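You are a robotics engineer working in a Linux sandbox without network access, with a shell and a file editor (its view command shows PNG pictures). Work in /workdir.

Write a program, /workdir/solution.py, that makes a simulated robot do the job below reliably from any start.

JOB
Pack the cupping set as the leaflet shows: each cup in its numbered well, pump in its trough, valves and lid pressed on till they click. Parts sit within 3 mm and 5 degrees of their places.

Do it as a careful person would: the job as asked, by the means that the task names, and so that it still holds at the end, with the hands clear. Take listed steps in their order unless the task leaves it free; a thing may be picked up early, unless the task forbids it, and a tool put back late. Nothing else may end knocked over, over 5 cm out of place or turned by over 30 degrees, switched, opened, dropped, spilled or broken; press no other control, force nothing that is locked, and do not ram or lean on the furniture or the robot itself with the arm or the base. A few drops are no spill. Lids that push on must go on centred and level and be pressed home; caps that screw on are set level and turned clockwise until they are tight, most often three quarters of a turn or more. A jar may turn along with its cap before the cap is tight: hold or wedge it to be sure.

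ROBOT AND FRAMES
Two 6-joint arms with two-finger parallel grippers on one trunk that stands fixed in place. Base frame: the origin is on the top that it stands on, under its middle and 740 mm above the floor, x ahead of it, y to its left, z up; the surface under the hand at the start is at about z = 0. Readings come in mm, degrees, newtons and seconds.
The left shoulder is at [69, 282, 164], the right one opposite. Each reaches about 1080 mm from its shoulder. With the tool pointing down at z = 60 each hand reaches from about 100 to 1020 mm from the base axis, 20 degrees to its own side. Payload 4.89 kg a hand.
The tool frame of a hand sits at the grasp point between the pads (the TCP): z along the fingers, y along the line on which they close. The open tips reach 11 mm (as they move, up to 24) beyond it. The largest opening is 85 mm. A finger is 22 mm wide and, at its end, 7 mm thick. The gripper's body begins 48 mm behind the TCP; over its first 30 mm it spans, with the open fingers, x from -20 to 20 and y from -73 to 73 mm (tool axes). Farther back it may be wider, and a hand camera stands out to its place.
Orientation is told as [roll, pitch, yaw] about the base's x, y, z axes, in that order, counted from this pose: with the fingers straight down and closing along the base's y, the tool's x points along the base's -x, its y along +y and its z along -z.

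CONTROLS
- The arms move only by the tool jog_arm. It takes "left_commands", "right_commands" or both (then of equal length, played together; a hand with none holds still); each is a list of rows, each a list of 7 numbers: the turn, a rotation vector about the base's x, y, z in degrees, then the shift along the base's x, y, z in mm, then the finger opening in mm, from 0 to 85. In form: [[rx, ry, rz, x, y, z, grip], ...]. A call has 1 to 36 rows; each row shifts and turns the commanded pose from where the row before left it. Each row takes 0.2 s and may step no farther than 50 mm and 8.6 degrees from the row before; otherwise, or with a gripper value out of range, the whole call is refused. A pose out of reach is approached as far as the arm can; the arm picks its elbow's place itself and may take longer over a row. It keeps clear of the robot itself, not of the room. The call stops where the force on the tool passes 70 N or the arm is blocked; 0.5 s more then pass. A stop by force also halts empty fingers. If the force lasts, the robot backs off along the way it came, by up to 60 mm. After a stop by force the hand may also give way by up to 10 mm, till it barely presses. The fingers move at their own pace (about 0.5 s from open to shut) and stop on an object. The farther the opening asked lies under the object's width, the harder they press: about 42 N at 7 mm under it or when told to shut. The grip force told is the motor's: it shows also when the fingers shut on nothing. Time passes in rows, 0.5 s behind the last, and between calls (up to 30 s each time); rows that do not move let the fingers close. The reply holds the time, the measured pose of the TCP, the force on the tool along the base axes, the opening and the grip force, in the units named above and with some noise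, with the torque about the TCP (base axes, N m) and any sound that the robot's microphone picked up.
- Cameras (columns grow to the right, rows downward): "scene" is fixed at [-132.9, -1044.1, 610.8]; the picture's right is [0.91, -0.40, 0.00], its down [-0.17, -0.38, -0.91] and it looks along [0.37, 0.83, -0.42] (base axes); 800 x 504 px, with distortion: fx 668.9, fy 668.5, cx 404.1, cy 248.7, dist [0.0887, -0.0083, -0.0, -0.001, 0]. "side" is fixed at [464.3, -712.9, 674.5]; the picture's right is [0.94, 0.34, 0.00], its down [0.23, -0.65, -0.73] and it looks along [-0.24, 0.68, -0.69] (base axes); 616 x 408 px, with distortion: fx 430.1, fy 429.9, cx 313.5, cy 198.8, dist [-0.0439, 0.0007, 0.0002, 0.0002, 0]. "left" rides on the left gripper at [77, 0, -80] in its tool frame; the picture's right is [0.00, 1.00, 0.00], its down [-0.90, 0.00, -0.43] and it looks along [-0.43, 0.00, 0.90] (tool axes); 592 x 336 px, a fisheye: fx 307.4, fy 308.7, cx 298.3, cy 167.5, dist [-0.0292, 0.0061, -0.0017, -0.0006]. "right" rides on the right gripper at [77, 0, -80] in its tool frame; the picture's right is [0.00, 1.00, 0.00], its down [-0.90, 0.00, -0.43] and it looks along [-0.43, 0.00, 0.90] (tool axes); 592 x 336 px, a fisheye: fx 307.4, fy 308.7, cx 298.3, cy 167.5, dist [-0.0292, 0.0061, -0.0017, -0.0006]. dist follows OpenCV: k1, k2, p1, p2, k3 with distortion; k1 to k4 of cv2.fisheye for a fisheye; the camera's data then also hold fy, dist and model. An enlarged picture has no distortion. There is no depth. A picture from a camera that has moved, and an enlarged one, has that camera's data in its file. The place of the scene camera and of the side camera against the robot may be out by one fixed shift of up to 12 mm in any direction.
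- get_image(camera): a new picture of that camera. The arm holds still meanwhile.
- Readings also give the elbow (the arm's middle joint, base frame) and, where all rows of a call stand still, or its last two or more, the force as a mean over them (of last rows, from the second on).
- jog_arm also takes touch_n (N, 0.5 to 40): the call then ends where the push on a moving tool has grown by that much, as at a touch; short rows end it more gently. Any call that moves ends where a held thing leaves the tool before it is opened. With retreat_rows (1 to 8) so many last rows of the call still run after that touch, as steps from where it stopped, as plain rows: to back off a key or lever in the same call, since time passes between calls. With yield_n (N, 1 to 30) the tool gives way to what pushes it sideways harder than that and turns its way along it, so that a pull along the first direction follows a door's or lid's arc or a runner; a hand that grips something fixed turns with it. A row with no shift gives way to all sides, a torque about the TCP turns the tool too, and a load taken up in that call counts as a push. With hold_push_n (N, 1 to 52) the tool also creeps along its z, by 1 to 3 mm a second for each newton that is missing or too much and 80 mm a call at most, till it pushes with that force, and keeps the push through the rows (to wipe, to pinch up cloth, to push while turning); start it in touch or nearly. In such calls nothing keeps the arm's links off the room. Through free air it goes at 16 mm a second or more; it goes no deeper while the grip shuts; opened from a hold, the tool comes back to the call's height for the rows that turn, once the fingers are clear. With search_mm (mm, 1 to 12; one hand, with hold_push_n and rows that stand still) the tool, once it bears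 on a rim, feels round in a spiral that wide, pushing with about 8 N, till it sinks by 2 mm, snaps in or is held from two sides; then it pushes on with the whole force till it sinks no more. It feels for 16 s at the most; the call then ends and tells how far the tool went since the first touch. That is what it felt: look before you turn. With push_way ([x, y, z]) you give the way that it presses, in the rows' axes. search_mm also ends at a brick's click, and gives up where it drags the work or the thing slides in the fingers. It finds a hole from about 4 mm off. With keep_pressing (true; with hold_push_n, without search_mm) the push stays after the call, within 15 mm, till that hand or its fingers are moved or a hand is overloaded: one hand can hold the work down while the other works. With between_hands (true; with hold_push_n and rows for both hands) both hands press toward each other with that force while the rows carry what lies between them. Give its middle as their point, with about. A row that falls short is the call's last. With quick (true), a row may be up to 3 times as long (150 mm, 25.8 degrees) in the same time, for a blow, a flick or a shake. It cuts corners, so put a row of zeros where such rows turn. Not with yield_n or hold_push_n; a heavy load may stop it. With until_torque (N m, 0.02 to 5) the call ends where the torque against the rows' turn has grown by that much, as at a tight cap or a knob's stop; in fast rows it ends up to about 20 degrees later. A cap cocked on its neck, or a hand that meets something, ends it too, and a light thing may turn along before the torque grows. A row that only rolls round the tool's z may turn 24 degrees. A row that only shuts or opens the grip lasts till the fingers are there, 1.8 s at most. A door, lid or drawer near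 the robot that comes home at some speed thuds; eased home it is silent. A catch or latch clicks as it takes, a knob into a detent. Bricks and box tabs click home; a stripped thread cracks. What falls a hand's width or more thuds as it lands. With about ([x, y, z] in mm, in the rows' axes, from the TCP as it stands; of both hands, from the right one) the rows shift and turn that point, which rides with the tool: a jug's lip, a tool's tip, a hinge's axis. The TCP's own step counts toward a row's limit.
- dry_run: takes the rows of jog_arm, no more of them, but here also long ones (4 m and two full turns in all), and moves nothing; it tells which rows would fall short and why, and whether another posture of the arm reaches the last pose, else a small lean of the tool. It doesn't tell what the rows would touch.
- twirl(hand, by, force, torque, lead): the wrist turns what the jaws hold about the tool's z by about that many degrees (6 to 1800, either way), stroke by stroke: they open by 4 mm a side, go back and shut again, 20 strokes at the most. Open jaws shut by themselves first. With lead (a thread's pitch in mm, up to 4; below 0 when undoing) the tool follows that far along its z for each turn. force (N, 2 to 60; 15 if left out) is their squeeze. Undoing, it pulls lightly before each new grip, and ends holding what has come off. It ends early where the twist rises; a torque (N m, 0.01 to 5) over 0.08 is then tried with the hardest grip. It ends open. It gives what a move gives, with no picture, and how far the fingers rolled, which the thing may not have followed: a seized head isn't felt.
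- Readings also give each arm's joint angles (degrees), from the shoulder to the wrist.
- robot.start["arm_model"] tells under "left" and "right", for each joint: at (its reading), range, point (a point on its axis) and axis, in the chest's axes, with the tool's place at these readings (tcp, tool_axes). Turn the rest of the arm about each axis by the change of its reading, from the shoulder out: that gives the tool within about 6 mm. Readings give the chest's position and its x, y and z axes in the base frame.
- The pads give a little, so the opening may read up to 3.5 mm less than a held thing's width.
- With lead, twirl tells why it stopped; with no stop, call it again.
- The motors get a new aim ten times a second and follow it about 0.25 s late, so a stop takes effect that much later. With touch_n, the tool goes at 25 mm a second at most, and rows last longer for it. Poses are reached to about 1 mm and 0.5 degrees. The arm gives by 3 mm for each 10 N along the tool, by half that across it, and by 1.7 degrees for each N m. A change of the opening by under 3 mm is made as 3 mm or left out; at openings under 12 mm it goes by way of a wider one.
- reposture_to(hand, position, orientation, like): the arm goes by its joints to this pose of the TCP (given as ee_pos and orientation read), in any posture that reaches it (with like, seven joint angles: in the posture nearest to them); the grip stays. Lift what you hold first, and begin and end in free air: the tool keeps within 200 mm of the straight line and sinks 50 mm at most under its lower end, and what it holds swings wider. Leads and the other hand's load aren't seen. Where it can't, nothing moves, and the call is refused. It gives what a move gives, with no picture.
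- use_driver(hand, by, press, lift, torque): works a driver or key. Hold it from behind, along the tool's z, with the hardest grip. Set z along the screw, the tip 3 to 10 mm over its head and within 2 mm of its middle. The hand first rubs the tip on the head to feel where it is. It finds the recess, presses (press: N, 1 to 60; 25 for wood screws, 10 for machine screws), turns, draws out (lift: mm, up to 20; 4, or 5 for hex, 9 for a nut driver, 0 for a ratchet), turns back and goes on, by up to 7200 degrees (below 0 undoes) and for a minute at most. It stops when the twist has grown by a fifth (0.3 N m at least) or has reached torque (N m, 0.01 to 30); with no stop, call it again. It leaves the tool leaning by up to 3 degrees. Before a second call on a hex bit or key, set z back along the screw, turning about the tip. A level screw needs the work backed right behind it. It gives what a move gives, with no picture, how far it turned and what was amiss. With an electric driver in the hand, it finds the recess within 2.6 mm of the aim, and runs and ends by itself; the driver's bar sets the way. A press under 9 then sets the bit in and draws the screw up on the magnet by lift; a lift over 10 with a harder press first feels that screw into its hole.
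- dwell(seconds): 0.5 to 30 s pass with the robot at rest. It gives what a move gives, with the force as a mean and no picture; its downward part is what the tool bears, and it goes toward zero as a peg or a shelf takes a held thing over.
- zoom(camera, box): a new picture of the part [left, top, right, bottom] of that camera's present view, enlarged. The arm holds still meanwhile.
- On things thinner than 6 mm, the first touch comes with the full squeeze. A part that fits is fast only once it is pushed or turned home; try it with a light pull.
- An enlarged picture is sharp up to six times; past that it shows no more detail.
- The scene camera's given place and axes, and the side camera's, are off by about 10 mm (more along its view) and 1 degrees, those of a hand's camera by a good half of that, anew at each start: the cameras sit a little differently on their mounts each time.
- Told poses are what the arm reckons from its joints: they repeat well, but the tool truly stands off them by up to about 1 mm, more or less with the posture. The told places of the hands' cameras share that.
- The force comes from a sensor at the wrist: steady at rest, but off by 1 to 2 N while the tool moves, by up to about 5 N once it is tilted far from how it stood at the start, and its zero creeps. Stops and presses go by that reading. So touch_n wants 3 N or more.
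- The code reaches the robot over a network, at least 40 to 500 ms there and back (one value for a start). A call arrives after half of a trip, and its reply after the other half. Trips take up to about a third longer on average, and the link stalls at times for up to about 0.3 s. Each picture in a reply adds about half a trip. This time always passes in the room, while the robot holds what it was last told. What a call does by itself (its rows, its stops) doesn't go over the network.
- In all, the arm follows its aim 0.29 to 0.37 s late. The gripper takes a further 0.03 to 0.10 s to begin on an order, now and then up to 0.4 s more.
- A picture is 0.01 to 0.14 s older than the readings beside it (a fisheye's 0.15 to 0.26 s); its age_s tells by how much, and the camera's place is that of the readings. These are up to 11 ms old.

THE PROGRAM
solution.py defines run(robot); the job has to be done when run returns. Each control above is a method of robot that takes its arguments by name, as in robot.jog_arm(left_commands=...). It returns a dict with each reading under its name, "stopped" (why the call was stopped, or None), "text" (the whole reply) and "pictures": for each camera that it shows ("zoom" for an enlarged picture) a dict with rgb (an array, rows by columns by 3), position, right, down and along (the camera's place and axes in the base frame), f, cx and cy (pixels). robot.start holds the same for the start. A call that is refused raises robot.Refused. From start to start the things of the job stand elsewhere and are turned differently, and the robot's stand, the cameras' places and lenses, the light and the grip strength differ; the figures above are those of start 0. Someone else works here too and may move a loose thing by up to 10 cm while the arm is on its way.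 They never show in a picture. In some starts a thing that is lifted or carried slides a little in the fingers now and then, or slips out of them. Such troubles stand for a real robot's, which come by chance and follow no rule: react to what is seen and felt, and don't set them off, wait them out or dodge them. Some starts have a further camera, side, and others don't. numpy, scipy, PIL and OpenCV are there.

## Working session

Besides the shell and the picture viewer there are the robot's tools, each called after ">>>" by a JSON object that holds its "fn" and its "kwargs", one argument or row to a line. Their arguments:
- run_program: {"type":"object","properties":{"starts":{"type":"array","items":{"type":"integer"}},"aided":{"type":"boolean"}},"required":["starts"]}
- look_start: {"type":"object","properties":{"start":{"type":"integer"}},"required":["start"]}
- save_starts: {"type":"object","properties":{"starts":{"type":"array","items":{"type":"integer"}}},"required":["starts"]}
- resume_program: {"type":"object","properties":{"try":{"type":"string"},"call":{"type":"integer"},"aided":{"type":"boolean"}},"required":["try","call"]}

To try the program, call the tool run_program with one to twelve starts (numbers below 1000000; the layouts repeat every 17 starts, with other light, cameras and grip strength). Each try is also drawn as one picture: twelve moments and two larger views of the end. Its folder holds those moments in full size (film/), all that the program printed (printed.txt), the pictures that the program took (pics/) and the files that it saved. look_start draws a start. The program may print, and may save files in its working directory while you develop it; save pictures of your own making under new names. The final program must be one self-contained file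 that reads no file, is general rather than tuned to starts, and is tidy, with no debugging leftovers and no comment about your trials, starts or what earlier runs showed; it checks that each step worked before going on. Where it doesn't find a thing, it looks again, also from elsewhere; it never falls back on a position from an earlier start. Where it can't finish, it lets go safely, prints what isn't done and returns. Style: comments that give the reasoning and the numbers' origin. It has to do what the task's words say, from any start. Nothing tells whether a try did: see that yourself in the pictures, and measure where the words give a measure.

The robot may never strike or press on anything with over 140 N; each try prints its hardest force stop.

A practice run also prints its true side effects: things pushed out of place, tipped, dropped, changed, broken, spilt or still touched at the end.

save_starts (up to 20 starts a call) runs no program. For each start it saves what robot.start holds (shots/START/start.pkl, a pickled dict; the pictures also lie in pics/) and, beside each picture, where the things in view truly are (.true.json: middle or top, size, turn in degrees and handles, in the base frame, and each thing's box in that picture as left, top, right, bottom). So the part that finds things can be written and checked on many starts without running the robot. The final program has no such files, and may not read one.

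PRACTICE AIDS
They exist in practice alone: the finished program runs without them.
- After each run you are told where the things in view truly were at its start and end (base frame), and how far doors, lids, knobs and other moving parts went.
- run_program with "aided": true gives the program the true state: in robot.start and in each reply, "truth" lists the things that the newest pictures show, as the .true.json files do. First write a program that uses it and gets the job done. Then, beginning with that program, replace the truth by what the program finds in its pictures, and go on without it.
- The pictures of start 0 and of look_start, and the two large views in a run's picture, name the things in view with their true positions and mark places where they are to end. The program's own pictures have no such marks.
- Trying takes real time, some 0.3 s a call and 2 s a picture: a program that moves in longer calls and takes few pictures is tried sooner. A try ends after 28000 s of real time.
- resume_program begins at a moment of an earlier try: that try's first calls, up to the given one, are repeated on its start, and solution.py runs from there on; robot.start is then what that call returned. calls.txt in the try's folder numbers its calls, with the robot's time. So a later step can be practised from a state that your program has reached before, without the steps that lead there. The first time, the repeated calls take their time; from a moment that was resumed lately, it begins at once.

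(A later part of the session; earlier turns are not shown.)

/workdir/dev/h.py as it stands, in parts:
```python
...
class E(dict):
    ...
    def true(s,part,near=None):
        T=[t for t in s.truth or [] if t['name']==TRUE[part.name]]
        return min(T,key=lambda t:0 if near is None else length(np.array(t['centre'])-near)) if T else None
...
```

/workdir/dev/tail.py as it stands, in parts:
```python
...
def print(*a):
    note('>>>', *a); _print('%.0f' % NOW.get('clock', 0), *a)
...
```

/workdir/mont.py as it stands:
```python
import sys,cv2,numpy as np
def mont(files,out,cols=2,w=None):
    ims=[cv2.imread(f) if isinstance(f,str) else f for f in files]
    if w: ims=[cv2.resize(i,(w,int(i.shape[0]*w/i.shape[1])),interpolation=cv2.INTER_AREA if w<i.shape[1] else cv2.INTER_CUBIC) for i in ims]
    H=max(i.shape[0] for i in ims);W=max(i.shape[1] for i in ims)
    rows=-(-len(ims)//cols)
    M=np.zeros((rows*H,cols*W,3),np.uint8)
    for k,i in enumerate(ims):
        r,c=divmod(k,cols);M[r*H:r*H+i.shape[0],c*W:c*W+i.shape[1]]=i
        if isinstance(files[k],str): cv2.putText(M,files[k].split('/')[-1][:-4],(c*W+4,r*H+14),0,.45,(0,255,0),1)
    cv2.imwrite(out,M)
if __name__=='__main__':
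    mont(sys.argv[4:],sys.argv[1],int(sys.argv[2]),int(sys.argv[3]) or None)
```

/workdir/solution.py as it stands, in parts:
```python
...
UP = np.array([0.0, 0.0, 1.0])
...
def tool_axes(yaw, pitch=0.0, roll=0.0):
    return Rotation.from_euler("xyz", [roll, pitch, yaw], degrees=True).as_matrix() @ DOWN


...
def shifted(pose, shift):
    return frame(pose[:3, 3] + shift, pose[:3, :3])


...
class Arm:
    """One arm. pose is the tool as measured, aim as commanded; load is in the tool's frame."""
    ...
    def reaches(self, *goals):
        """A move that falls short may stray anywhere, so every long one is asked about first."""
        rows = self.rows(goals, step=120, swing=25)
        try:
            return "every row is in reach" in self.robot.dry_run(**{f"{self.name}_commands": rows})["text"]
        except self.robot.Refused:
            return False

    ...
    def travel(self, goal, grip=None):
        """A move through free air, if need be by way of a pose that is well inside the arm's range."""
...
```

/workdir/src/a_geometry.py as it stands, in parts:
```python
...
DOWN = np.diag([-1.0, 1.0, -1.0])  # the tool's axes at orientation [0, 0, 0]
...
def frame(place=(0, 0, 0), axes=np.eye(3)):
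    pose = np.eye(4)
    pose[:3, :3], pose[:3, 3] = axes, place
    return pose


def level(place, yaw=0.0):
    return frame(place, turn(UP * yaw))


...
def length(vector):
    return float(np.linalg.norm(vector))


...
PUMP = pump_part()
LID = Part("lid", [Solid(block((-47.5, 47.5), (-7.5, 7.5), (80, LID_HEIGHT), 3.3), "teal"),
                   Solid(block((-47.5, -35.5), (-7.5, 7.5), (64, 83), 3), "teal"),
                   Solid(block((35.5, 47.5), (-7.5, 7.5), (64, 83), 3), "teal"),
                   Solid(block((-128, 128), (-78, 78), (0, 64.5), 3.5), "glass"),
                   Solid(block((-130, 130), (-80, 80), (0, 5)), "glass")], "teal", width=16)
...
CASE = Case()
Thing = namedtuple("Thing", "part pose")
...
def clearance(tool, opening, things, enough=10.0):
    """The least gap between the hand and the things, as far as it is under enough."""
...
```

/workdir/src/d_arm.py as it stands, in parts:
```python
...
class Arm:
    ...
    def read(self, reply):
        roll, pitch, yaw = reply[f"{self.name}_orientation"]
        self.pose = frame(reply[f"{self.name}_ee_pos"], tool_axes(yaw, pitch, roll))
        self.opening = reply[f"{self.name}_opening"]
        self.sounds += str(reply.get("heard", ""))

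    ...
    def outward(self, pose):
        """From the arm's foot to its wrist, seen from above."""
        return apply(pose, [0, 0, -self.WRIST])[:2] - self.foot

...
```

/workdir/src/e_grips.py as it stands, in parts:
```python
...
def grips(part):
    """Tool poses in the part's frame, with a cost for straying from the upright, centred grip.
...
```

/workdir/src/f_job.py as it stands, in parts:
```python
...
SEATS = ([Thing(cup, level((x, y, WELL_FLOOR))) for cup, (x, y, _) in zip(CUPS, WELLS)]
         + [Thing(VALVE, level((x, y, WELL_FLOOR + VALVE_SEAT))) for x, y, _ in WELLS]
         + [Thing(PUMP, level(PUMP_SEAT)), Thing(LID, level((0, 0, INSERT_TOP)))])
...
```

```bash
cd /workdir; cat > dev/t12.py <<'EOF'
exec(open('/workdir/dev/h.py').read())
import json
def layout(n):
    T={}
    for f in glob.glob(f'/workdir/shots/{n}/pics/*.true.json'):
        for t in json.load(open(f))['things']: T.setdefault(t['name'],{})[tuple(t['centre'])]=t
    return {k:list(v.values()) for k,v in T.items()}
class FA(Arm):
    def __init__(s,name):
        s.name=name; s.side=1 if name=='left' else -1; s.foot=np.array([60.,420.*s.side]); s.aim=frame((380,300*s.side,300),DOWN)
def things(n):
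    L=layout(n); c=L['cupping case'][0]; p=L['hand suction pump'][0]; l=L['cupping case lid'][0]
    return level((*c['centre'][:2],0),c['yaw']),level(p['centre'],p['yaw']),level((*l['centre'][:2],l['foot_top_z'][0]),l['yaw'])
if __name__=='__main__':
  arm=FA('left')
  for n in (0,1,2):
    case,pump,lid=things(n)
    cont=[Thing(p,case@q) for p,q in SEATS[:10]]
    print('layout',n)
    for cost,g in grips(PUMP):
        if abs(g[1,2])>1e-3: continue
        t=case@SEATS[10].pose@g; t0=pump@g
        print(g[:3,3].round(0),g[:3,2].round(2),g[0,0].round(1),'seat: case %.1f cont %.1f rad %.0f | pick: lid %.1f rad %.0f'%(clearance(t,36,[Thing(CASE,case)]),clearance(t,36,cont),length(arm.outward(t)),clearance(t0,40,[Thing(LID,lid)]),length(arm.outward(t0))))
EOF
python dev/t12.py | head -64
```

```text
layout 0
[ 0.  0. 21.] [ 0.  0. -1.] -1.0 seat: case 2.7 cont 10.0 rad 429 | pick: lid 10.0 rad 233
[-15.   0.  21.] [ 0.  0. -1.] -1.0 seat: case 2.7 cont 10.0 rad 417 | pick: lid 10.0 rad 236
[15.  0. 21.] [ 0.  0. -1.] -1.0 seat: case 2.7 cont 10.0 rad 441 | pick: lid 10.0 rad 232
[-5.  0. 20.] [ 0.21  0.   -0.98] -1.0 seat: case 0.4 cont 10.0 rad 387 | pick: lid 10.0 rad 246
[-20.   0.  20.] [ 0.21  0.   -0.98] -1.0 seat: case 0.4 cont 10.0 rad 377 | pick: lid 10.0 rad 252
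[10.  0. 20.] [ 0.21  0.   -0.98] -1.0 seat: case 0.4 cont 10.0 rad 398 | pick: lid 10.0 rad 241
[ 5.  0. 20.] [-0.21  0.   -0.98] -1.0 seat: case 0.4 cont 10.0 rad 473 | pick: lid 10.0 rad 233
[-10.   0.  20.] [-0.21  0.   -0.98] -1.0 seat: case 0.4 cont 10.0 rad 461 | pick: lid 10.0 rad 232
[20.  0. 20.] [-0.21  0.   -0.98] -1.0 seat: case 0.4 cont 10.0 rad 486 | pick: lid 9.3 rad 235
[-10.   0.  19.] [ 0.42  0.   -0.91] -0.9 seat: case -2.0 cont 10.0 rad 349 | pick: lid 10.0 rad 271
[-25.   0.  19.] [ 0.42  0.   -0.91] -0.9 seat: case -2.0 cont 10.0 rad 339 | pick: lid 10.0 rad 279
[ 5.  0. 19.] [ 0.42  0.   -0.91] -0.9 seat: case -2.0 cont 10.0 rad 358 | pick: lid 10.0 rad 264
[10.  0. 19.] [-0.42  0.   -0.91] -0.9 seat: case -2.0 cont 10.0 rad 521 | pick: lid 3.8 rad 246
[-5.  0. 19.] [-0.42  0.   -0.91] -0.9 seat: case -2.0 cont 10.0 rad 509 | pick: lid 6.5 rad 241
[25.  0. 19.] [-0.42  0.   -0.91] -0.9 seat: case -2.0 cont 10.0 rad 534 | pick: lid 3.0 rad 252
[ 0.  0. 21.] [ 0.  0. -1.] 1.0 seat: case 2.7 cont 10.0 rad 429 | pick: lid 10.0 rad 233
[-15.   0.  21.] [ 0.  0. -1.] 1.0 seat: case 2.7 cont 10.0 rad 417 | pick: lid 10.0 rad 236
[15.  0. 21.] [ 0.  0. -1.] 1.0 seat: case 2.7 cont 10.0 rad 441 | pick: lid 10.0 rad 232
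[ 5. -0. 20.] [-0.21  0.   -0.98] 1.0 seat: case 0.4 cont 10.0 rad 473 | pick: lid 10.0 rad 233
[-10.  -0.  20.] [-0.21  0.   -0.98] 1.0 seat: case 0.4 cont 10.0 rad 461 | pick: lid 10.0 rad 232
[20. -0. 20.] [-0.21  0.   -0.98] 1.0 seat: case 0.4 cont 10.0 rad 486 | pick: lid 9.3 rad 235
[-5.  0. 20.] [ 0.21 -0.   -0.98] 1.0 seat: case 0.4 cont 10.0 rad 387 | pick: lid 10.0 rad 246
[-20.   0.  20.] [ 0.21 -0.   -0.98] 1.0 seat: case 0.4 cont 10.0 rad 377 | pick: lid 10.0 rad 252
[10.  0. 20.] [ 0.21 -0.   -0.98] 1.0 seat: case 0.4 cont 10.0 rad 398 | pick: lid 10.0 rad 241
[10. -0. 19.] [-0.42  0.   -0.91] 0.9 seat: case -2.0 cont -3.3 rad 521 | pick: lid 3.8 rad 246
[-5. -0. 19.] [-0.42  0.   -0.91] 0.9 seat: case -2.0 cont 5.6 rad 509 | pick: lid 6.5 rad 241
[25. -0. 19.] [-0.42  0.   -0.91] 0.9 seat: case -2.0 cont -0.0 rad 534 | pick: lid 3.0 rad 252
[-10.   0.  19.] [ 0.42 -0.   -0.91] 0.9 seat: case -2.0 cont 10.0 rad 349 | pick: lid 10.0 rad 271
[-25.   0.  19.] [ 0.42 -0.   -0.91] 0.9 seat: case -2.0 cont 10.0 rad 339 | pick: lid 10.0 rad 279
[ 5.  0. 19.] [ 0.42 -0.   -0.91] 0.9 seat: case -2.0 cont 10.0 rad 358 | pick: lid 10.0 rad 264
layout 1
[ 0.  0. 21.] [ 0.  0. -1.] -1.0 seat: case 2.7 cont 10.0 rad 373 | pick: lid 10.0 rad 133
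[-15.   0.  21.] [ 0.  0. -1.] -1.0 seat: case 2.7 cont 10.0 rad 361 | pick: lid 10.0 rad 128
[15.  0. 21.] [ 0.  0. -1.] -1.0 seat: case 2.7 cont 10.0 rad 385 | pick: lid 10.0 rad 140
[-5.  0. 20.] [ 0.21  0.   -0.98] -1.0 seat: case 0.4 cont 10.0 rad 330 | pick: lid 10.0 rad 121
[-20.   0.  20.] [ 0.21  0.   -0.98] -1.0 seat: case 0.4 cont 10.0 rad 319 | pick: lid 10.0 rad 122
[10.  0. 20.] [ 0.21  0.   -0.98] -1.0 seat: case 0.4 cont 10.0 rad 341 | pick: lid 10.0 rad 122
[ 5.  0. 20.] [-0.21  0.   -0.98] -1.0 seat: case 0.4 cont 10.0 rad 419 | pick: lid 10.0 rad 164
[-10.   0.  20.] [-0.21  0.   -0.98] -1.0 seat: case 0.4 cont 10.0 rad 406 | pick: lid 10.0 rad 154
[20.  0. 20.] [-0.21  0.   -0.98] -1.0 seat: case 0.4 cont 10.0 rad 431 | pick: lid 10.0 rad 175
[-10.   0.  19.] [ 0.42  0.   -0.91] -0.9 seat: case -2.0 cont 10.0 rad 290 | pick: lid 10.0 rad 134
[-25.   0.  19.] [ 0.42  0.   -0.91] -0.9 seat: case -2.0 cont 10.0 rad 280 | pick: lid 10.0 rad 141
[ 5.  0. 19.] [ 0.42  0.   -0.91] -0.9 seat: case -2.0 cont 10.0 rad 300 | pick: lid 10.0 rad 128
[10.  0. 19.] [-0.42  0.   -0.91] -0.9 seat: case -2.0 cont 10.0 rad 468 | pick: lid 10.0 rad 207
[-5.  0. 19.] [-0.42  0.   -0.91] -0.9 seat: case -2.0 cont 10.0 rad 455 | pick: lid 10.0 rad 195
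[25.  0. 19.] [-0.42  0.   -0.91] -0.9 seat: case -2.0 cont 10.0 rad 481 | pick: lid 10.0 rad 219
[ 0.  0. 21.] [ 0.  0. -1.] 1.0 seat: case 2.7 cont 10.0 rad 373 | pick: lid 10.0 rad 133
[-15.   0.  21.] [ 0.  0. -1.] 1.0 seat: case 2.7 cont 10.0 rad 361 | pick: lid 10.0 rad 128
[15.  0. 21.] [ 0.  0. -1.] 1.0 seat: case 2.7 cont 10.0 rad 385 | pick: lid 10.0 rad 140
[ 5. -0. 20.] [-0.21  0.   -0.98] 1.0 seat: case 0.4 cont 10.0 rad 419 | pick: lid 10.0 rad 164
[-10.  -0.  20.] [-0.21  0.   -0.98] 1.0 seat: case 0.4 cont 10.0 rad 406 | pick: lid 10.0 rad 154
[20. -0. 20.] [-0.21  0.   -0.98] 1.0 seat: case 0.4 cont 10.0 rad 431 | pick: lid 10.0 rad 175
[-5.  0. 20.] [ 0.21 -0.   -0.98] 1.0 seat: case 0.4 cont 10.0 rad 330 | pick: lid 10.0 rad 121
[-20.   0.  20.] [ 0.21 -0.   -0.98] 1.0 seat: case 0.4 cont 10.0 rad 319 | pick: lid 10.0 rad 122
[10.  0. 20.] [ 0.21 -0.   -0.98] 1.0 seat: case 0.4 cont 10.0 rad 341 | pick: lid 10.0 rad 122
[10. -0. 19.] [-0.42  0.   -0.91] 0.9 seat: case -2.0 cont -3.3 rad 468 | pick: lid 10.0 rad 207
[-5. -0. 19.] [-0.42  0.   -0.91] 0.9 seat: case -2.0 cont 5.6 rad 455 | pick: lid 10.0 rad 195
[25. -0. 19.] [-0.42  0.   -0.91] 0.9 seat: case -2.0 cont -0.0 rad 481 | pick: lid 10.0 rad 219
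[-10.   0.  19.] [ 0.42 -0.   -0.91] 0.9 seat: case -2.0 cont 10.0 rad 290 | pick: lid 10.0 rad 134
[-25.   0.  19.] [ 0.42 -0.   -0.91] 0.9 seat: case -2.0 cont 10.0 rad 280 | pick: lid 10.0 rad 141
[ 5.  0. 19.] [ 0.42 -0.   -0.91] 0.9 seat: case -2.0 cont 10.0 rad 300 | pick: lid 10.0 rad 128
layout 2
[ 0.  0. 21.] [ 0.  0. -1.] -1.0 seat: case 2.7 cont 10.0 rad 419 | pick: lid 4.4 rad 220Exception ignored on flushing sys.stdout:
BrokenPipeError: [Errno 32] Broken pipe
```

View /workdir/shots/1/pics/000_scene.png

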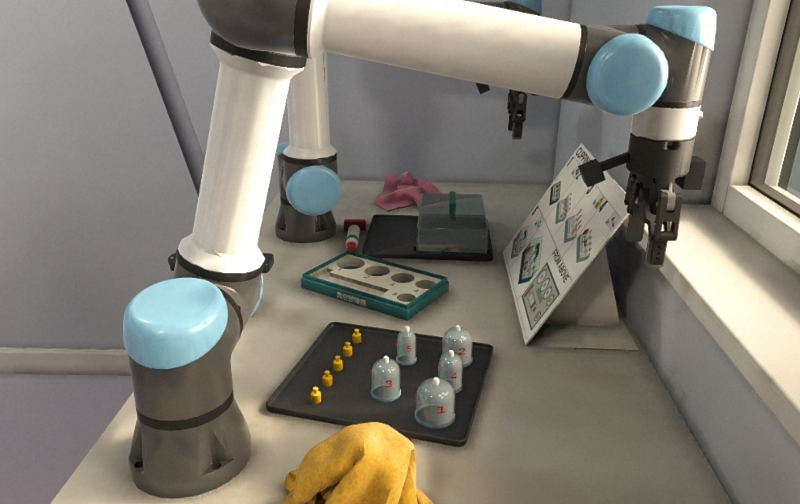

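```bash
cd /workdir; ls runs/017_start1 runs/017_start1/film shots/1/pics; python - <<'EOF'
import pickle,numpy as np
s=pickle.load(open('shots/1/start.pkl','rb'))
import pprint
pprint.pprint(s['arm_model'],width=200)
for n in range(17):
    s=pickle.load(open(f'shots/{n}/start.pkl','rb'))
    print(n,s['arm_model']['left']['joints'][0]['point'] if 'joints' in s['arm_model']['left'] else '', s['chest position'], s['left_ee_pos'], s['right_ee_pos'], list(s['pictures']))
EOF
```

```text
runs/017_start1:
calls.txt
events.txt
film
film.png
log.pkl
pics
printed.txt
solution.py

runs/017_start1/film:
00_0s.png
01_33s.png
02_60s.png
03_93s.png
04_117s.png
05_147s.png
06_189s.png
07_237s.png
08_295s.png
09_366s.png
10_454s.png
11_535s.png

shots/1/pics:
000_left.json
000_left.png
000_left.true.json
000_right.json
000_right.png
000_right.true.json
000_scene.json
000_scene.png
000_scene.true.json
000_side.json
000_side.png
000_side.true.json
{'left': {'at': [-17.94, 0.15, 0.0, 102.3, 102.44, 89.99, -17.9],
          'axis': [[0.0, 0.0, -1.0], [-0.308, 0.9514, 0.0], [0.0, 0.0, 0.0], [-0.308, 0.9514, 0.0], [0.308, -0.9514, 0.0], [0.9514, 0.308, -0.0001], [0.0001, 0.0002, 1.0]],
          'point': [[60.0, 420.0, 0.0], [102.5, 288.7, 0.0], [102.5, 288.7, 0.0], [63.2, 413.7, 425.0], [427.4, 531.6, 340.5], [466.5, 410.7, 340.5], [561.6, 441.5, 240.5]],
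          'range': [[-170.0, 170.0], [-95.0, 112.0], [0.0, 0.0], [2.0, 164.0], [-66.0, 273.0], [-170.0, 170.0], [-175.0, 175.0]],
          'slides': [False, False, False, False, False, False, False],
          'tcp': [561.6, 441.5, 98.5],
          'tool_axes': [[-1.0, -0.0006, 0.0001], [-0.0006, 1.0, -0.0002], [-0.0001, -0.0002, -1.0]]},
 'right': {'at': [0.38, 14.81, 0.0, 85.56, 100.35, 90.0, 0.38],
           'axis': [[0.0, 0.0, 1.0], [-0.0066, 1.0, 0.0], [0.0, 0.0, 0.0], [-0.0066, 1.0, 0.0], [0.0066, -1.0, 0.0], [-1.0, -0.0066, 0.0003], [-0.0003, 0.0001, -1.0]],
           'point': [[60.0, -420.0, 0.0], [59.1, -282.0, 0.0], [59.1, -282.0, 0.0], [168.6, -412.3, 410.9], [554.2, -409.7, 340.3], [553.3, -282.7, 340.3], [653.3, -282.1, 240.3]],
           'range': [[-170.0, 170.0], [-95.0, 112.0], [0.0, 0.0], [2.0, 164.0], [-66.0, 273.0], [-170.0, 170.0], [-175.0, 175.0]],
           'slides': [False, False, False, False, False, False, False],
           'tcp': [653.3, -282.0, 98.3],
           'tool_axes': [[-1.0, -0.0001, 0.0003], [-0.0001, 1.0, 0.0001], [-0.0003, 0.0001, -1.0]]}}
0  [-0.1, 0.1, 163.9] [683.9, 325.7, 252.0] [550.3, -109.7, 273.2] ['scene', 'right', 'left', 'side']
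1  [-0.1, 0.1, 164.0] [561.5, 441.3, 262.3] [653.4, -282.0, 262.3] ['scene', 'right', 'left', 'side']
2  [-0.2, -0.1, 164.0] [522.3, 492.7, 254.3] [559.7, -38.4, 254.8] ['scene', 'right', 'left', 'side']
3  [-0.0, -0.1, 164.0] [366.3, 525.0, 296.4] [472.4, 48.6, 268.3] ['scene', 'right', 'left', 'side']
4  [0.0, 0.1, 164.1] [617.9, 247.5, 292.0] [546.2, -128.3, 272.5] ['scene', 'right', 'left', 'side']
5  [0.0, 0.1, 164.0] [617.3, 442.0, 276.2] [551.3, -105.5, 327.7] ['scene', 'right', 'left', 'side']
6  [0.1, 0.1, 164.0] [675.4, 363.1, 259.8] [629.8, -179.9, 294.4] ['scene', 'right', 'left', 'side']
7  [-0.1, 0.0, 164.1] [687.5, 371.5, 277.6] [591.3, -181.0, 262.4] ['scene', 'right', 'left', 'side']
8  [-0.0, -0.1, 164.2] [534.5, 350.3, 286.5] [573.1, -209.3, 246.6] ['scene', 'right', 'left', 'side']
9  [-0.2, -0.1, 164.0] [650.9, 311.8, 308.4] [543.1, -142.6, 341.8] ['scene', 'right', 'left', 'side']
10  [0.1, -0.1, 164.1] [535.8, 166.5, 284.6] [355.8, -856.3, 254.4] ['scene', 'right', 'left', 'side']
11  [0.2, 0.1, 164.1] [505.8, 317.8, 309.8] [543.9, -139.9, 323.9] ['scene', 'right', 'left', 'side']
12  [-0.1, 0.1, 164.1] [649.0, 91.4, 254.9] [494.7, -385.7, 297.8] ['scene', 'right', 'left', 'side']
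13  [0.0, 0.0, 163.9] [507.7, 239.3, 347.5] [534.0, -173.0, 257.1] ['scene', 'right', 'left', 'side']
14  [0.1, 0.0, 164.0] [547.7, 121.6, 322.5] [593.9, -395.7, 275.3] ['scene', 'right', 'left', 'side']
15  [0.2, -0.0, 164.0] [547.2, 122.4, 308.9] [590.5, -364.7, 349.4] ['scene', 'right', 'left', 'side']
16  [-0.0, 0.1, 164.0] [519.3, 210.9, 256.1] [500.7, -252.7, 348.8] ['scene', 'right', 'left', 'side']
```

```bash
cd /workdir; cat src/[a-e]_*.py > solution.py; cat >> solution.py <<'EOF'

def run(robot):
    L,R=Arm(robot,'left'),Arm(robot,'right')
    R.travel(frame((380,-100,300),DOWN))
    seen=set()
    for park in ((380,560,380),(330,420,420),(250,720,380),(330,300,420)):
        if not L.reaches(frame(park,DOWN)): print('no park',park); continue
        L.travel(frame(park,DOWN)); r=robot.dwell(seconds=0.5); print('park',park,r['left_joint angles'])
        for yaw in (90,):
          for y in (250,330,400,470):
            line=''
            for x in (130,180,230,280):
                for pitch in (0,-20):
                    t=frame((x,y,35),tool_axes(yaw,pitch))
                    rows=R.rows([shifted(t,UP*110),t],120,25)
                    txt=robot.dry_run(right_commands=rows)['text']
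                    ok='every row is in reach' in txt
                    line+=' Y' if ok else ' -'
                    k=''.join(c for c in txt if not c.isdigit())[:110]
                    if not ok and k not in seen and len(seen)<8: seen.add(k); print(x,y,pitch,txt[:330])
                line+=' |'
            print(yaw,y,line)
EOF
```

```text
(no output)
```

>>> {"fn": "run_program", "kwargs": {
  "starts": [1],
  "aided": true
}}

```text
start 1: the program ran to its end; ended at 44 s after 146 calls; force stops 0; side effects: none; picture: runs/018_start1/film.png
truly, at the start (base frame, mm): cupping case middle [258.0, 98.0, 17.0], turned -30.0 degrees; largest suction cup middle [380.0, -323.0, 36.0], turned -103.0 degrees; large suction cup middle [416.0, -168.0, 36.0], turned -103.0 degrees; middle suction cup middle [305.0, -270.0, 36.0], turned -103.0 degrees; small suction cup middle [403.0, -247.0, 36.0], turned -103.0 degrees; smallest suction cup middle [333.0, -174.0, 36.0], turned -103.0 degrees; hand suction pump middle [184.0, 371.0, 14.0], turned -87.0 degrees; yellow valve middle [244.0, -115.0, 15.0], turned 77.0 degrees; yellow valve middle [233.0, -160.0, 15.0], turned 77.0 degrees; yellow valve middle [223.0, -204.0, 15.0], turned 77.0 degrees; yellow valve middle [212.0, -249.0, 15.0], turned 77.0 degrees; yellow valve middle [202.0, -294.0, 15.0], turned 77.0 degrees; cupping case lid middle [421.0, 398.0, 62.0], turned -91.0 degrees; black pump tray middle [366.0, 399.0, 7.0], turned -91.0 degrees; cupping set leaflet middle [634.0, 98.0, 133.0], turned -90.0 degrees; black cupping tray middle [306.0, -224.0, 6.0], turned -103.0 degrees
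truly, at the end (base frame, mm): cupping case middle [258.0, 98.0, 17.0], turned -30.0 degrees; largest suction cup middle [380.0, -323.0, 36.0], turned -103.0 degrees; large suction cup middle [416.0, -168.0, 36.0], turned -103.0 degrees; middle suction cup middle [305.0, -270.0, 36.0], turned -103.0 degrees; small suction cup middle [403.0, -247.0, 36.0], turned -103.0 degrees; smallest suction cup middle [333.0, -174.0, 36.0], turned -103.0 degrees; hand suction pump middle [184.0, 371.0, 14.0], turned -87.0 degrees; yellow valve middle [244.0, -115.0, 15.0], turned 77.0 degrees; yellow valve middle [233.0, -160.0, 15.0], turned 77.0 degrees; yellow valve middle [223.0, -204.0, 15.0], turned 77.0 degrees; yellow valve middle [212.0, -249.0, 15.0], turned 77.0 degrees; yellow valve middle [202.0, -294.0, 15.0], turned 77.0 degrees; cupping case lid middle [421.0, 398.0, 62.0], turned -91.0 degrees; black cupping tray middle [306.0, -224.0, 6.0], turned -103.0 degrees; cupping set leaflet middle [634.0, 98.0, 133.0], turned -90.0 degrees; black pump tray middle [366.0, 399.0, 7.0], turned -91.0 degrees
park (380, 560, 380) [-46.2, -22.7, 0.0, 103.0, 80.3, 90.0, -46.2]
130 250 0 right hand would fall short: row 4, 5 (row 4: the arm would meet the other arm; short by 83.0 mm and 16.0 degrees; no clear posture reaches the last pose from here)
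280 250 0 right hand would fall short: row 4, 5 (row 4: the arm would meet the other arm; short by 15.0 mm and 3.0 degrees; another posture of the arm reaches the last pose)
90 250  - - | - - | - - | - Y |
130 330 0 right hand would fall short: row 4, 5, 6 (row 4: the arm would meet the other arm; short by 80.0 mm and 14.0 degrees; no clear posture reaches the last pose from here)
90 330  - - | - - | - - | - - |
130 400 0 right hand would fall short: row 3, 4, 5, 6 (row 3: the arm would meet the other arm; short by 16.0 mm and 2.0 degrees; no clear posture reaches the last pose from here)
90 400  - - | - - | - - | - - |
280 470 0 right hand would fall short: row 5, 6 (row 5: joint 3 at its end (1 is at the shoulder); short by 24.0 mm and 4.0 degrees; no clear posture reaches the last pose from here; it does with the tool turned by [21.0, 21.0, 0.0] degrees about the base axes)
280 470 -20 right hand would fall short: row 6 (row 6: the arm would meet the other arm; short by 72.0 mm and 0.0 degrees; no clear posture reaches the last pose from here; it does with the tool turned by [0.0, 14.0, 5.0] degrees about the base axes)
90 470  - - | - - | - - | - - |
park (330, 420, 420) [-29.8, -32.9, 0.0, 101.8, 68.8, 90.0, -29.8]
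90 250  - - | - - | - - | Y Y |
90 330  - - | - - | - - | - - |
90 400  - - | - - | - - | - Y |
90 470  - - | - - | - - | - - |
park (250, 720, 380) [-79.8, -21.8, 0.0, 102.5, 80.7, 90.0, -79.8]
130 250 0 right hand would fall short: row 3, 4, 5 (row 3: the arm would meet the other arm; short by 32.0 mm and 6.0 degrees; another posture of the arm reaches the last pose)
90 250  - Y | - Y | - Y | Y Y |
90 330  - - | - - | - - | - - |
90 400  - - | - - | - - | - - |
130 470 0 right hand would fall short: row 3, 4, 5, 6, 7 (row 3: the arm would meet the other arm; short by 39.0 mm and 5.0 degrees; no clear posture reaches the last pose from here)
90 470  - - | - - | - - | - - |
park (330, 300, 420) [-3.1, -29.2, 0.0, 100.3, 71.1, 90.0, -3.0]
90 250  - - | - - | Y Y | - Y |
90 330  - - | - - | - Y | - Y |
90 400  - - | - - | - Y | - - |
90 470  - - | - - | - - | - - |
```

```bash
cd /workdir; cat src/[a-e]_*.py > solution.py; cat >> solution.py <<'EOF'

def run(robot):
    L,R=Arm(robot,'left'),Arm(robot,'right')
    R.travel(frame((380,-100,300),DOWN))
    seen=set()
    for park in ((360,330,560),(360,300,620),(380,400,620),(330,520,620),(330,220,620)):
        if not L.reaches(frame(park,DOWN)): print('no park',park); continue
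        L.travel(frame(park,DOWN)); r=robot.dwell(seconds=0.5); print('park',park,r['left_joint angles'],r['left_elbow'])
        for yaw in (90,):
          for y in (250,330,400,470):
            line=''
            for x in (150,190,230,280):
                for pitch in (0,-20):
                    t=frame((x,y,35),tool_axes(yaw,pitch))
                    rows=R.rows([shifted(t,UP*110),t],120,25)
                    txt=robot.dry_run(right_commands=rows)['text']
                    ok='every row is in reach' in txt
                    line+=' Y' if ok else ' o' if 'other arm' in txt else ' -'
                line+=' |'
            print(yaw,y,line)
EOF
```

```text
(no output)
```

>>> {"fn": "run_program", "kwargs": {
  "starts": [1],
  "aided": true
}}

```text
start 1: the program ran to its end; ended at 52 s after 182 calls; force stops 0; side effects: none; picture: runs/019_start1/film.png
truly, at the start (base frame, mm): cupping case middle [258.0, 98.0, 17.0], turned -30.0 degrees; largest suction cup middle [380.0, -323.0, 36.0], turned -103.0 degrees; large suction cup middle [416.0, -168.0, 36.0], turned -103.0 degrees; middle suction cup middle [305.0, -270.0, 36.0], turned -103.0 degrees; small suction cup middle [403.0, -247.0, 36.0], turned -103.0 degrees; smallest suction cup middle [333.0, -174.0, 36.0], turned -103.0 degrees; hand suction pump middle [184.0, 371.0, 14.0], turned -87.0 degrees; yellow valve middle [244.0, -115.0, 15.0], turned 77.0 degrees; yellow valve middle [233.0, -160.0, 15.0], turned 77.0 degrees; yellow valve middle [223.0, -204.0, 15.0], turned 77.0 degrees; yellow valve middle [212.0, -249.0, 15.0], turned 77.0 degrees; yellow valve middle [202.0, -294.0, 15.0], turned 77.0 degrees; cupping case lid middle [421.0, 398.0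, 62.0], turned -91.0 degrees; black pump tray middle [366.0, 399.0, 7.0], turned -91.0 degrees; cupping set leaflet middle [634.0, 98.0, 133.0], turned -90.0 degrees; black cupping tray middle [306.0, -224.0, 6.0], turned -103.0 degrees
truly, at the end (base frame, mm): cupping case middle [258.0, 98.0, 17.0], turned -30.0 degrees; largest suction cup middle [380.0, -323.0, 36.0], turned -103.0 degrees; large suction cup middle [416.0, -168.0, 36.0], turned -103.0 degrees; middle suction cup middle [305.0, -270.0, 36.0], turned -103.0 degrees; small suction cup middle [403.0, -247.0, 36.0], turned -103.0 degrees; smallest suction cup middle [333.0, -174.0, 36.0], turned -103.0 degrees; hand suction pump middle [184.0, 371.0, 14.0], turned -87.0 degrees; yellow valve middle [244.0, -115.0, 15.0], turned 77.0 degrees; yellow valve middle [233.0, -160.0, 15.0], turned 77.0 degrees; yellow valve middle [223.0, -204.0, 15.0], turned 77.0 degrees; yellow valve middle [212.0, -249.0, 15.0], turned 77.0 degrees; yellow valve middle [202.0, -294.0, 15.0], turned 77.0 degrees; cupping case lid middle [421.0, 398.0, 62.0], turned -91.0 degrees; black cupping tray middle [306.0, -224.0, 6.0], turned -103.0 degrees; cupping set leaflet middle [634.0, 98.0, 133.0], turned -90.0 degrees
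park (360, 330, 560) [-8.7, -18.1, 0.0, 71.4, 53.4, 90.0, -8.7] [-68.9, 393.1, 567.9]
90 250  o o | o o | o o | Y Y |
90 330  o o | o o | o o | Y Y |
90 400  o o | o o | - Y | Y Y |
90 470  o o | o o | - o | - Y |
park (360, 300, 620) [-2.7, -10.8, 0.0, 55.2, 44.3, 90.0, -2.7] [-20.0, 408.9, 581.1]
90 250  o o | o o | Y Y | Y Y |
90 330  o o | o o | Y Y | Y Y |
90 400  o o | o o | - Y | Y Y |
90 470  o o | o o | - - | - Y |
park (380, 400, 620) [-21.1, -11.2, 0.0, 55.4, 44.2, 90.0, -21.1] [-14.0, 384.1, 581.1]
90 250  o o | o o | o o | Y Y |
90 330  o o | o o | o o | Y Y |
90 400  o o | o o | o o | Y Y |
90 470  o o | o o | - o | - Y |
park (330, 520, 620) [-48.1, -15.2, 0.0, 58.0, 42.8, 90.0, -48.1] [-9.1, 331.9, 574.0]
90 250  o o | o o | o o | o Y |
90 330  o o | o o | o o | o o |
90 400  o o | o o | o o | o o |
90 470  o o | o o | o o | - o |
park (330, 220, 620) [13.0, -9.2, 0.0, 53.9, 44.7, 90.0, 13.0] [-8.1, 427.9, 584.0]
90 250  o o | Y Y | Y Y | Y Y |
90 330  o o | - Y | Y Y | Y Y |
90 400  o o | o o | - Y | Y Y |
90 470  o o | o o | - - | - Y |
```

```bash
cd /workdir; cat src/[a-e]_*.py > solution.py; cat >> solution.py <<'EOF'

def run(robot):
    L,R=Arm(robot,'left'),Arm(robot,'right')
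    R.travel(frame((380,-560,380),DOWN)); L.travel(frame((380,300,300),DOWN))
    for x,y in ((184,371),(200,420),(160,330),(200,480)):
        print('pump',x,y)
        for yaw in (-87,93):
          for roll in (0,10,20,30):
            line=''
            for lean in (-40,-30,-15,0,15,30,40):
                s=1 if yaw<0 else -1
                ax=tool_axes(yaw,lean*s,-roll*s)
                if (ax@[0,0,-1])[0]<(tool_axes(yaw,lean*s,roll*s)@[0,0,-1])[0]: ax=tool_axes(yaw,lean*s,roll*s)
                back=ax@[0,0,-1]
                t=frame(np.array([x,y+20*np.sign(back[1])*(lean!=0),11])+24*back,ax)
                rad=length(L.outward(t))
                if rad<195: line+='  %3.0f.'%rad; continue
                rows=L.rows([shifted(t,UP*110),t],120,25)
                txt=robot.dry_run(left_commands=rows)['text']
                ok='every row is in reach' in txt
                line+='  %3.0f'%rad+('Y' if ok else 'p' if 'another posture' in txt else 'j' if 'at its end' in txt else '-')
            print(yaw,'roll %2d'%roll,line)
EOF
```

```text
(no output)
```

>>> {"fn": "run_program", "kwargs": {
  "starts": [1]
}}

```text
start 1: the program ran to its end; ended at 38 s after 176 calls; force stops 0; side effects: none; picture: runs/020_start1/film.png
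truly, at the start (base frame, mm): cupping case middle [258.0, 98.0, 17.0], turned -30.0 degrees; largest suction cup middle [380.0, -323.0, 36.0], turned -103.0 degrees; large suction cup middle [416.0, -168.0, 36.0], turned -103.0 degrees; middle suction cup middle [305.0, -270.0, 36.0], turned -103.0 degrees; small suction cup middle [403.0, -247.0, 36.0], turned -103.0 degrees; smallest suction cup middle [333.0, -174.0, 36.0], turned -103.0 degrees; hand suction pump middle [184.0, 371.0, 14.0], turned -87.0 degrees; yellow valve middle [244.0, -115.0, 15.0], turned 77.0 degrees; yellow valve middle [233.0, -160.0, 15.0], turned 77.0 degrees; yellow valve middle [223.0, -204.0, 15.0], turned 77.0 degrees; yellow valve middle [212.0, -249.0, 15.0], turned 77.0 degrees; yellow valve middle [202.0, -294.0, 15.0], turned 77.0 degrees; cupping case lid middle [421.0, 398.0, 62.0], turned -91.0 degrees; black pump tray middle [366.0, 399.0, 7.0], turned -91.0 degrees; cupping set leaflet middle [634.0, 98.0, 133.0], turned -90.0 degrees; black cupping tray middle [306.0, -224.0, 6.0], turned -103.0 degrees
truly, at the end (base frame, mm): cupping case middle [258.0, 98.0, 17.0], turned -30.0 degrees; largest suction cup middle [380.0, -323.0, 36.0], turned -103.0 degrees; large suction cup middle [416.0, -168.0, 36.0], turned -103.0 degrees; middle suction cup middle [305.0, -270.0, 36.0], turned -103.0 degrees; small suction cup middle [403.0, -247.0, 36.0], turned -103.0 degrees; smallest suction cup middle [333.0, -174.0, 36.0], turned -103.0 degrees; hand suction pump middle [184.0, 371.0, 14.0], turned -87.0 degrees; yellow valve middle [244.0, -115.0, 15.0], turned 77.0 degrees; yellow valve middle [233.0, -160.0, 15.0], turned 77.0 degrees; yellow valve middle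 [223.0, -204.0, 15.0], turned 77.0 degrees; yellow valve middle [212.0, -249.0, 15.0], turned 77.0 degrees; yellow valve middle [202.0, -294.0, 15.0], turned 77.0 degrees; cupping case lid middle [421.0, 398.0, 62.0], turned -91.0 degrees; black pump tray middle [366.0, 399.0, 7.0], turned -91.0 degrees; yellow t-shirt middle [293.0, -521.0, 32.0], its own corners (two of the hem, then the upper outer ends) [[214.0, -525.0, 1.0], [286.0, -517.0, 1.0], [342.0, -619.0, 1.0], [238.0, -444.0, 1.0]], the middle of its top edge [377.0, -544.0, 5.0], 20% lying open; cupping set leaflet middle [634.0, 98.0, 133.0], turned -90.0 degrees
pump 184 371
-87 roll  0   183.  156.  127.  133.  188.  241-  274Y
-87 roll 10   215-  194.  172.  176.  220-  265Y  295Y
-87 roll 20   247-  231-  215-  219-  253p  291Y  317Y
-87 roll 30   279-  267-  256-  260p  287Y  317Y  338Y
93 roll  0   183.  156.  127.  133.  188.  241-  274Y
93 roll 10   215-  194.  172.  176.  220-  265Y  295Y
93 roll 20   247-  231-  215-  219-  253p  291Y  317Y
93 roll 30   279-  267-  256-  260p  287Y  317Y  338Y
pump 200 420
-87 roll  0   231-  203-  163.  140.  169.  212-  242-
-87 roll 10   260-  236-  204-  186.  208-  243-  269Y
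-87 roll 20   289-  270-  244-  231-  247Y  276Y  297Y
-87 roll 30   318p  302Y  283Y  273-  285Y  307Y  323Y
93 roll  0   231-  203-  163.  140.  169.  212-  242-
93 roll 10   260-  236-  204-  186.  208-  243-  269Y
93 roll 20   289-  270-  244-  231-  247Y  276Y  297Y
93 roll 30   318Y  302Y  283Y  273-  285Y  307Y  323Y
pump 160 330
-87 roll  0   136.  112.   96.  135.  207-  265Y  301Y
-87 roll 10   170.  153.  143.  170.  230p  283Y  316Y
-87 roll 20   206-  194.  187.  209-  258p  303Y  332Y
-87 roll 30   241-  233-  230-  247-  287p  323Y  348Y
93 roll  0   136.  112.   96.  135.  207-  265Y  301Y
93 roll 10   170.  153.  143.  170.  230p  283Y  316Y
93 roll 20   206-  194.  187.  209-  258p  303Y  332Y
93 roll 30   241-  233-  230-  247-  287p  323Y  348Y
pump 200 480
-87 roll  0   283p  251p  202-  152.  146.  174.  198-
-87 roll 10   307Y  279Y  236Y  196-  191.  212-  232-
-87 roll 20   331Y  307Y  272Y  240Y  235-  251-  266-
-87 roll 30   354Y  335Y  307Y  281Y  276Y  287Y  298Y
93 roll  0   283-  251-  202-  152.  146.  174.  198-
93 roll 10   307Y  279Y  236-  196-  191.  212-  232-
93 roll 20   331Y  307Y  272Y  240Y  235-  251-  266-
93 roll 30   354Y  335Y  307Y  281Y  276Y  287Y  298Y
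```

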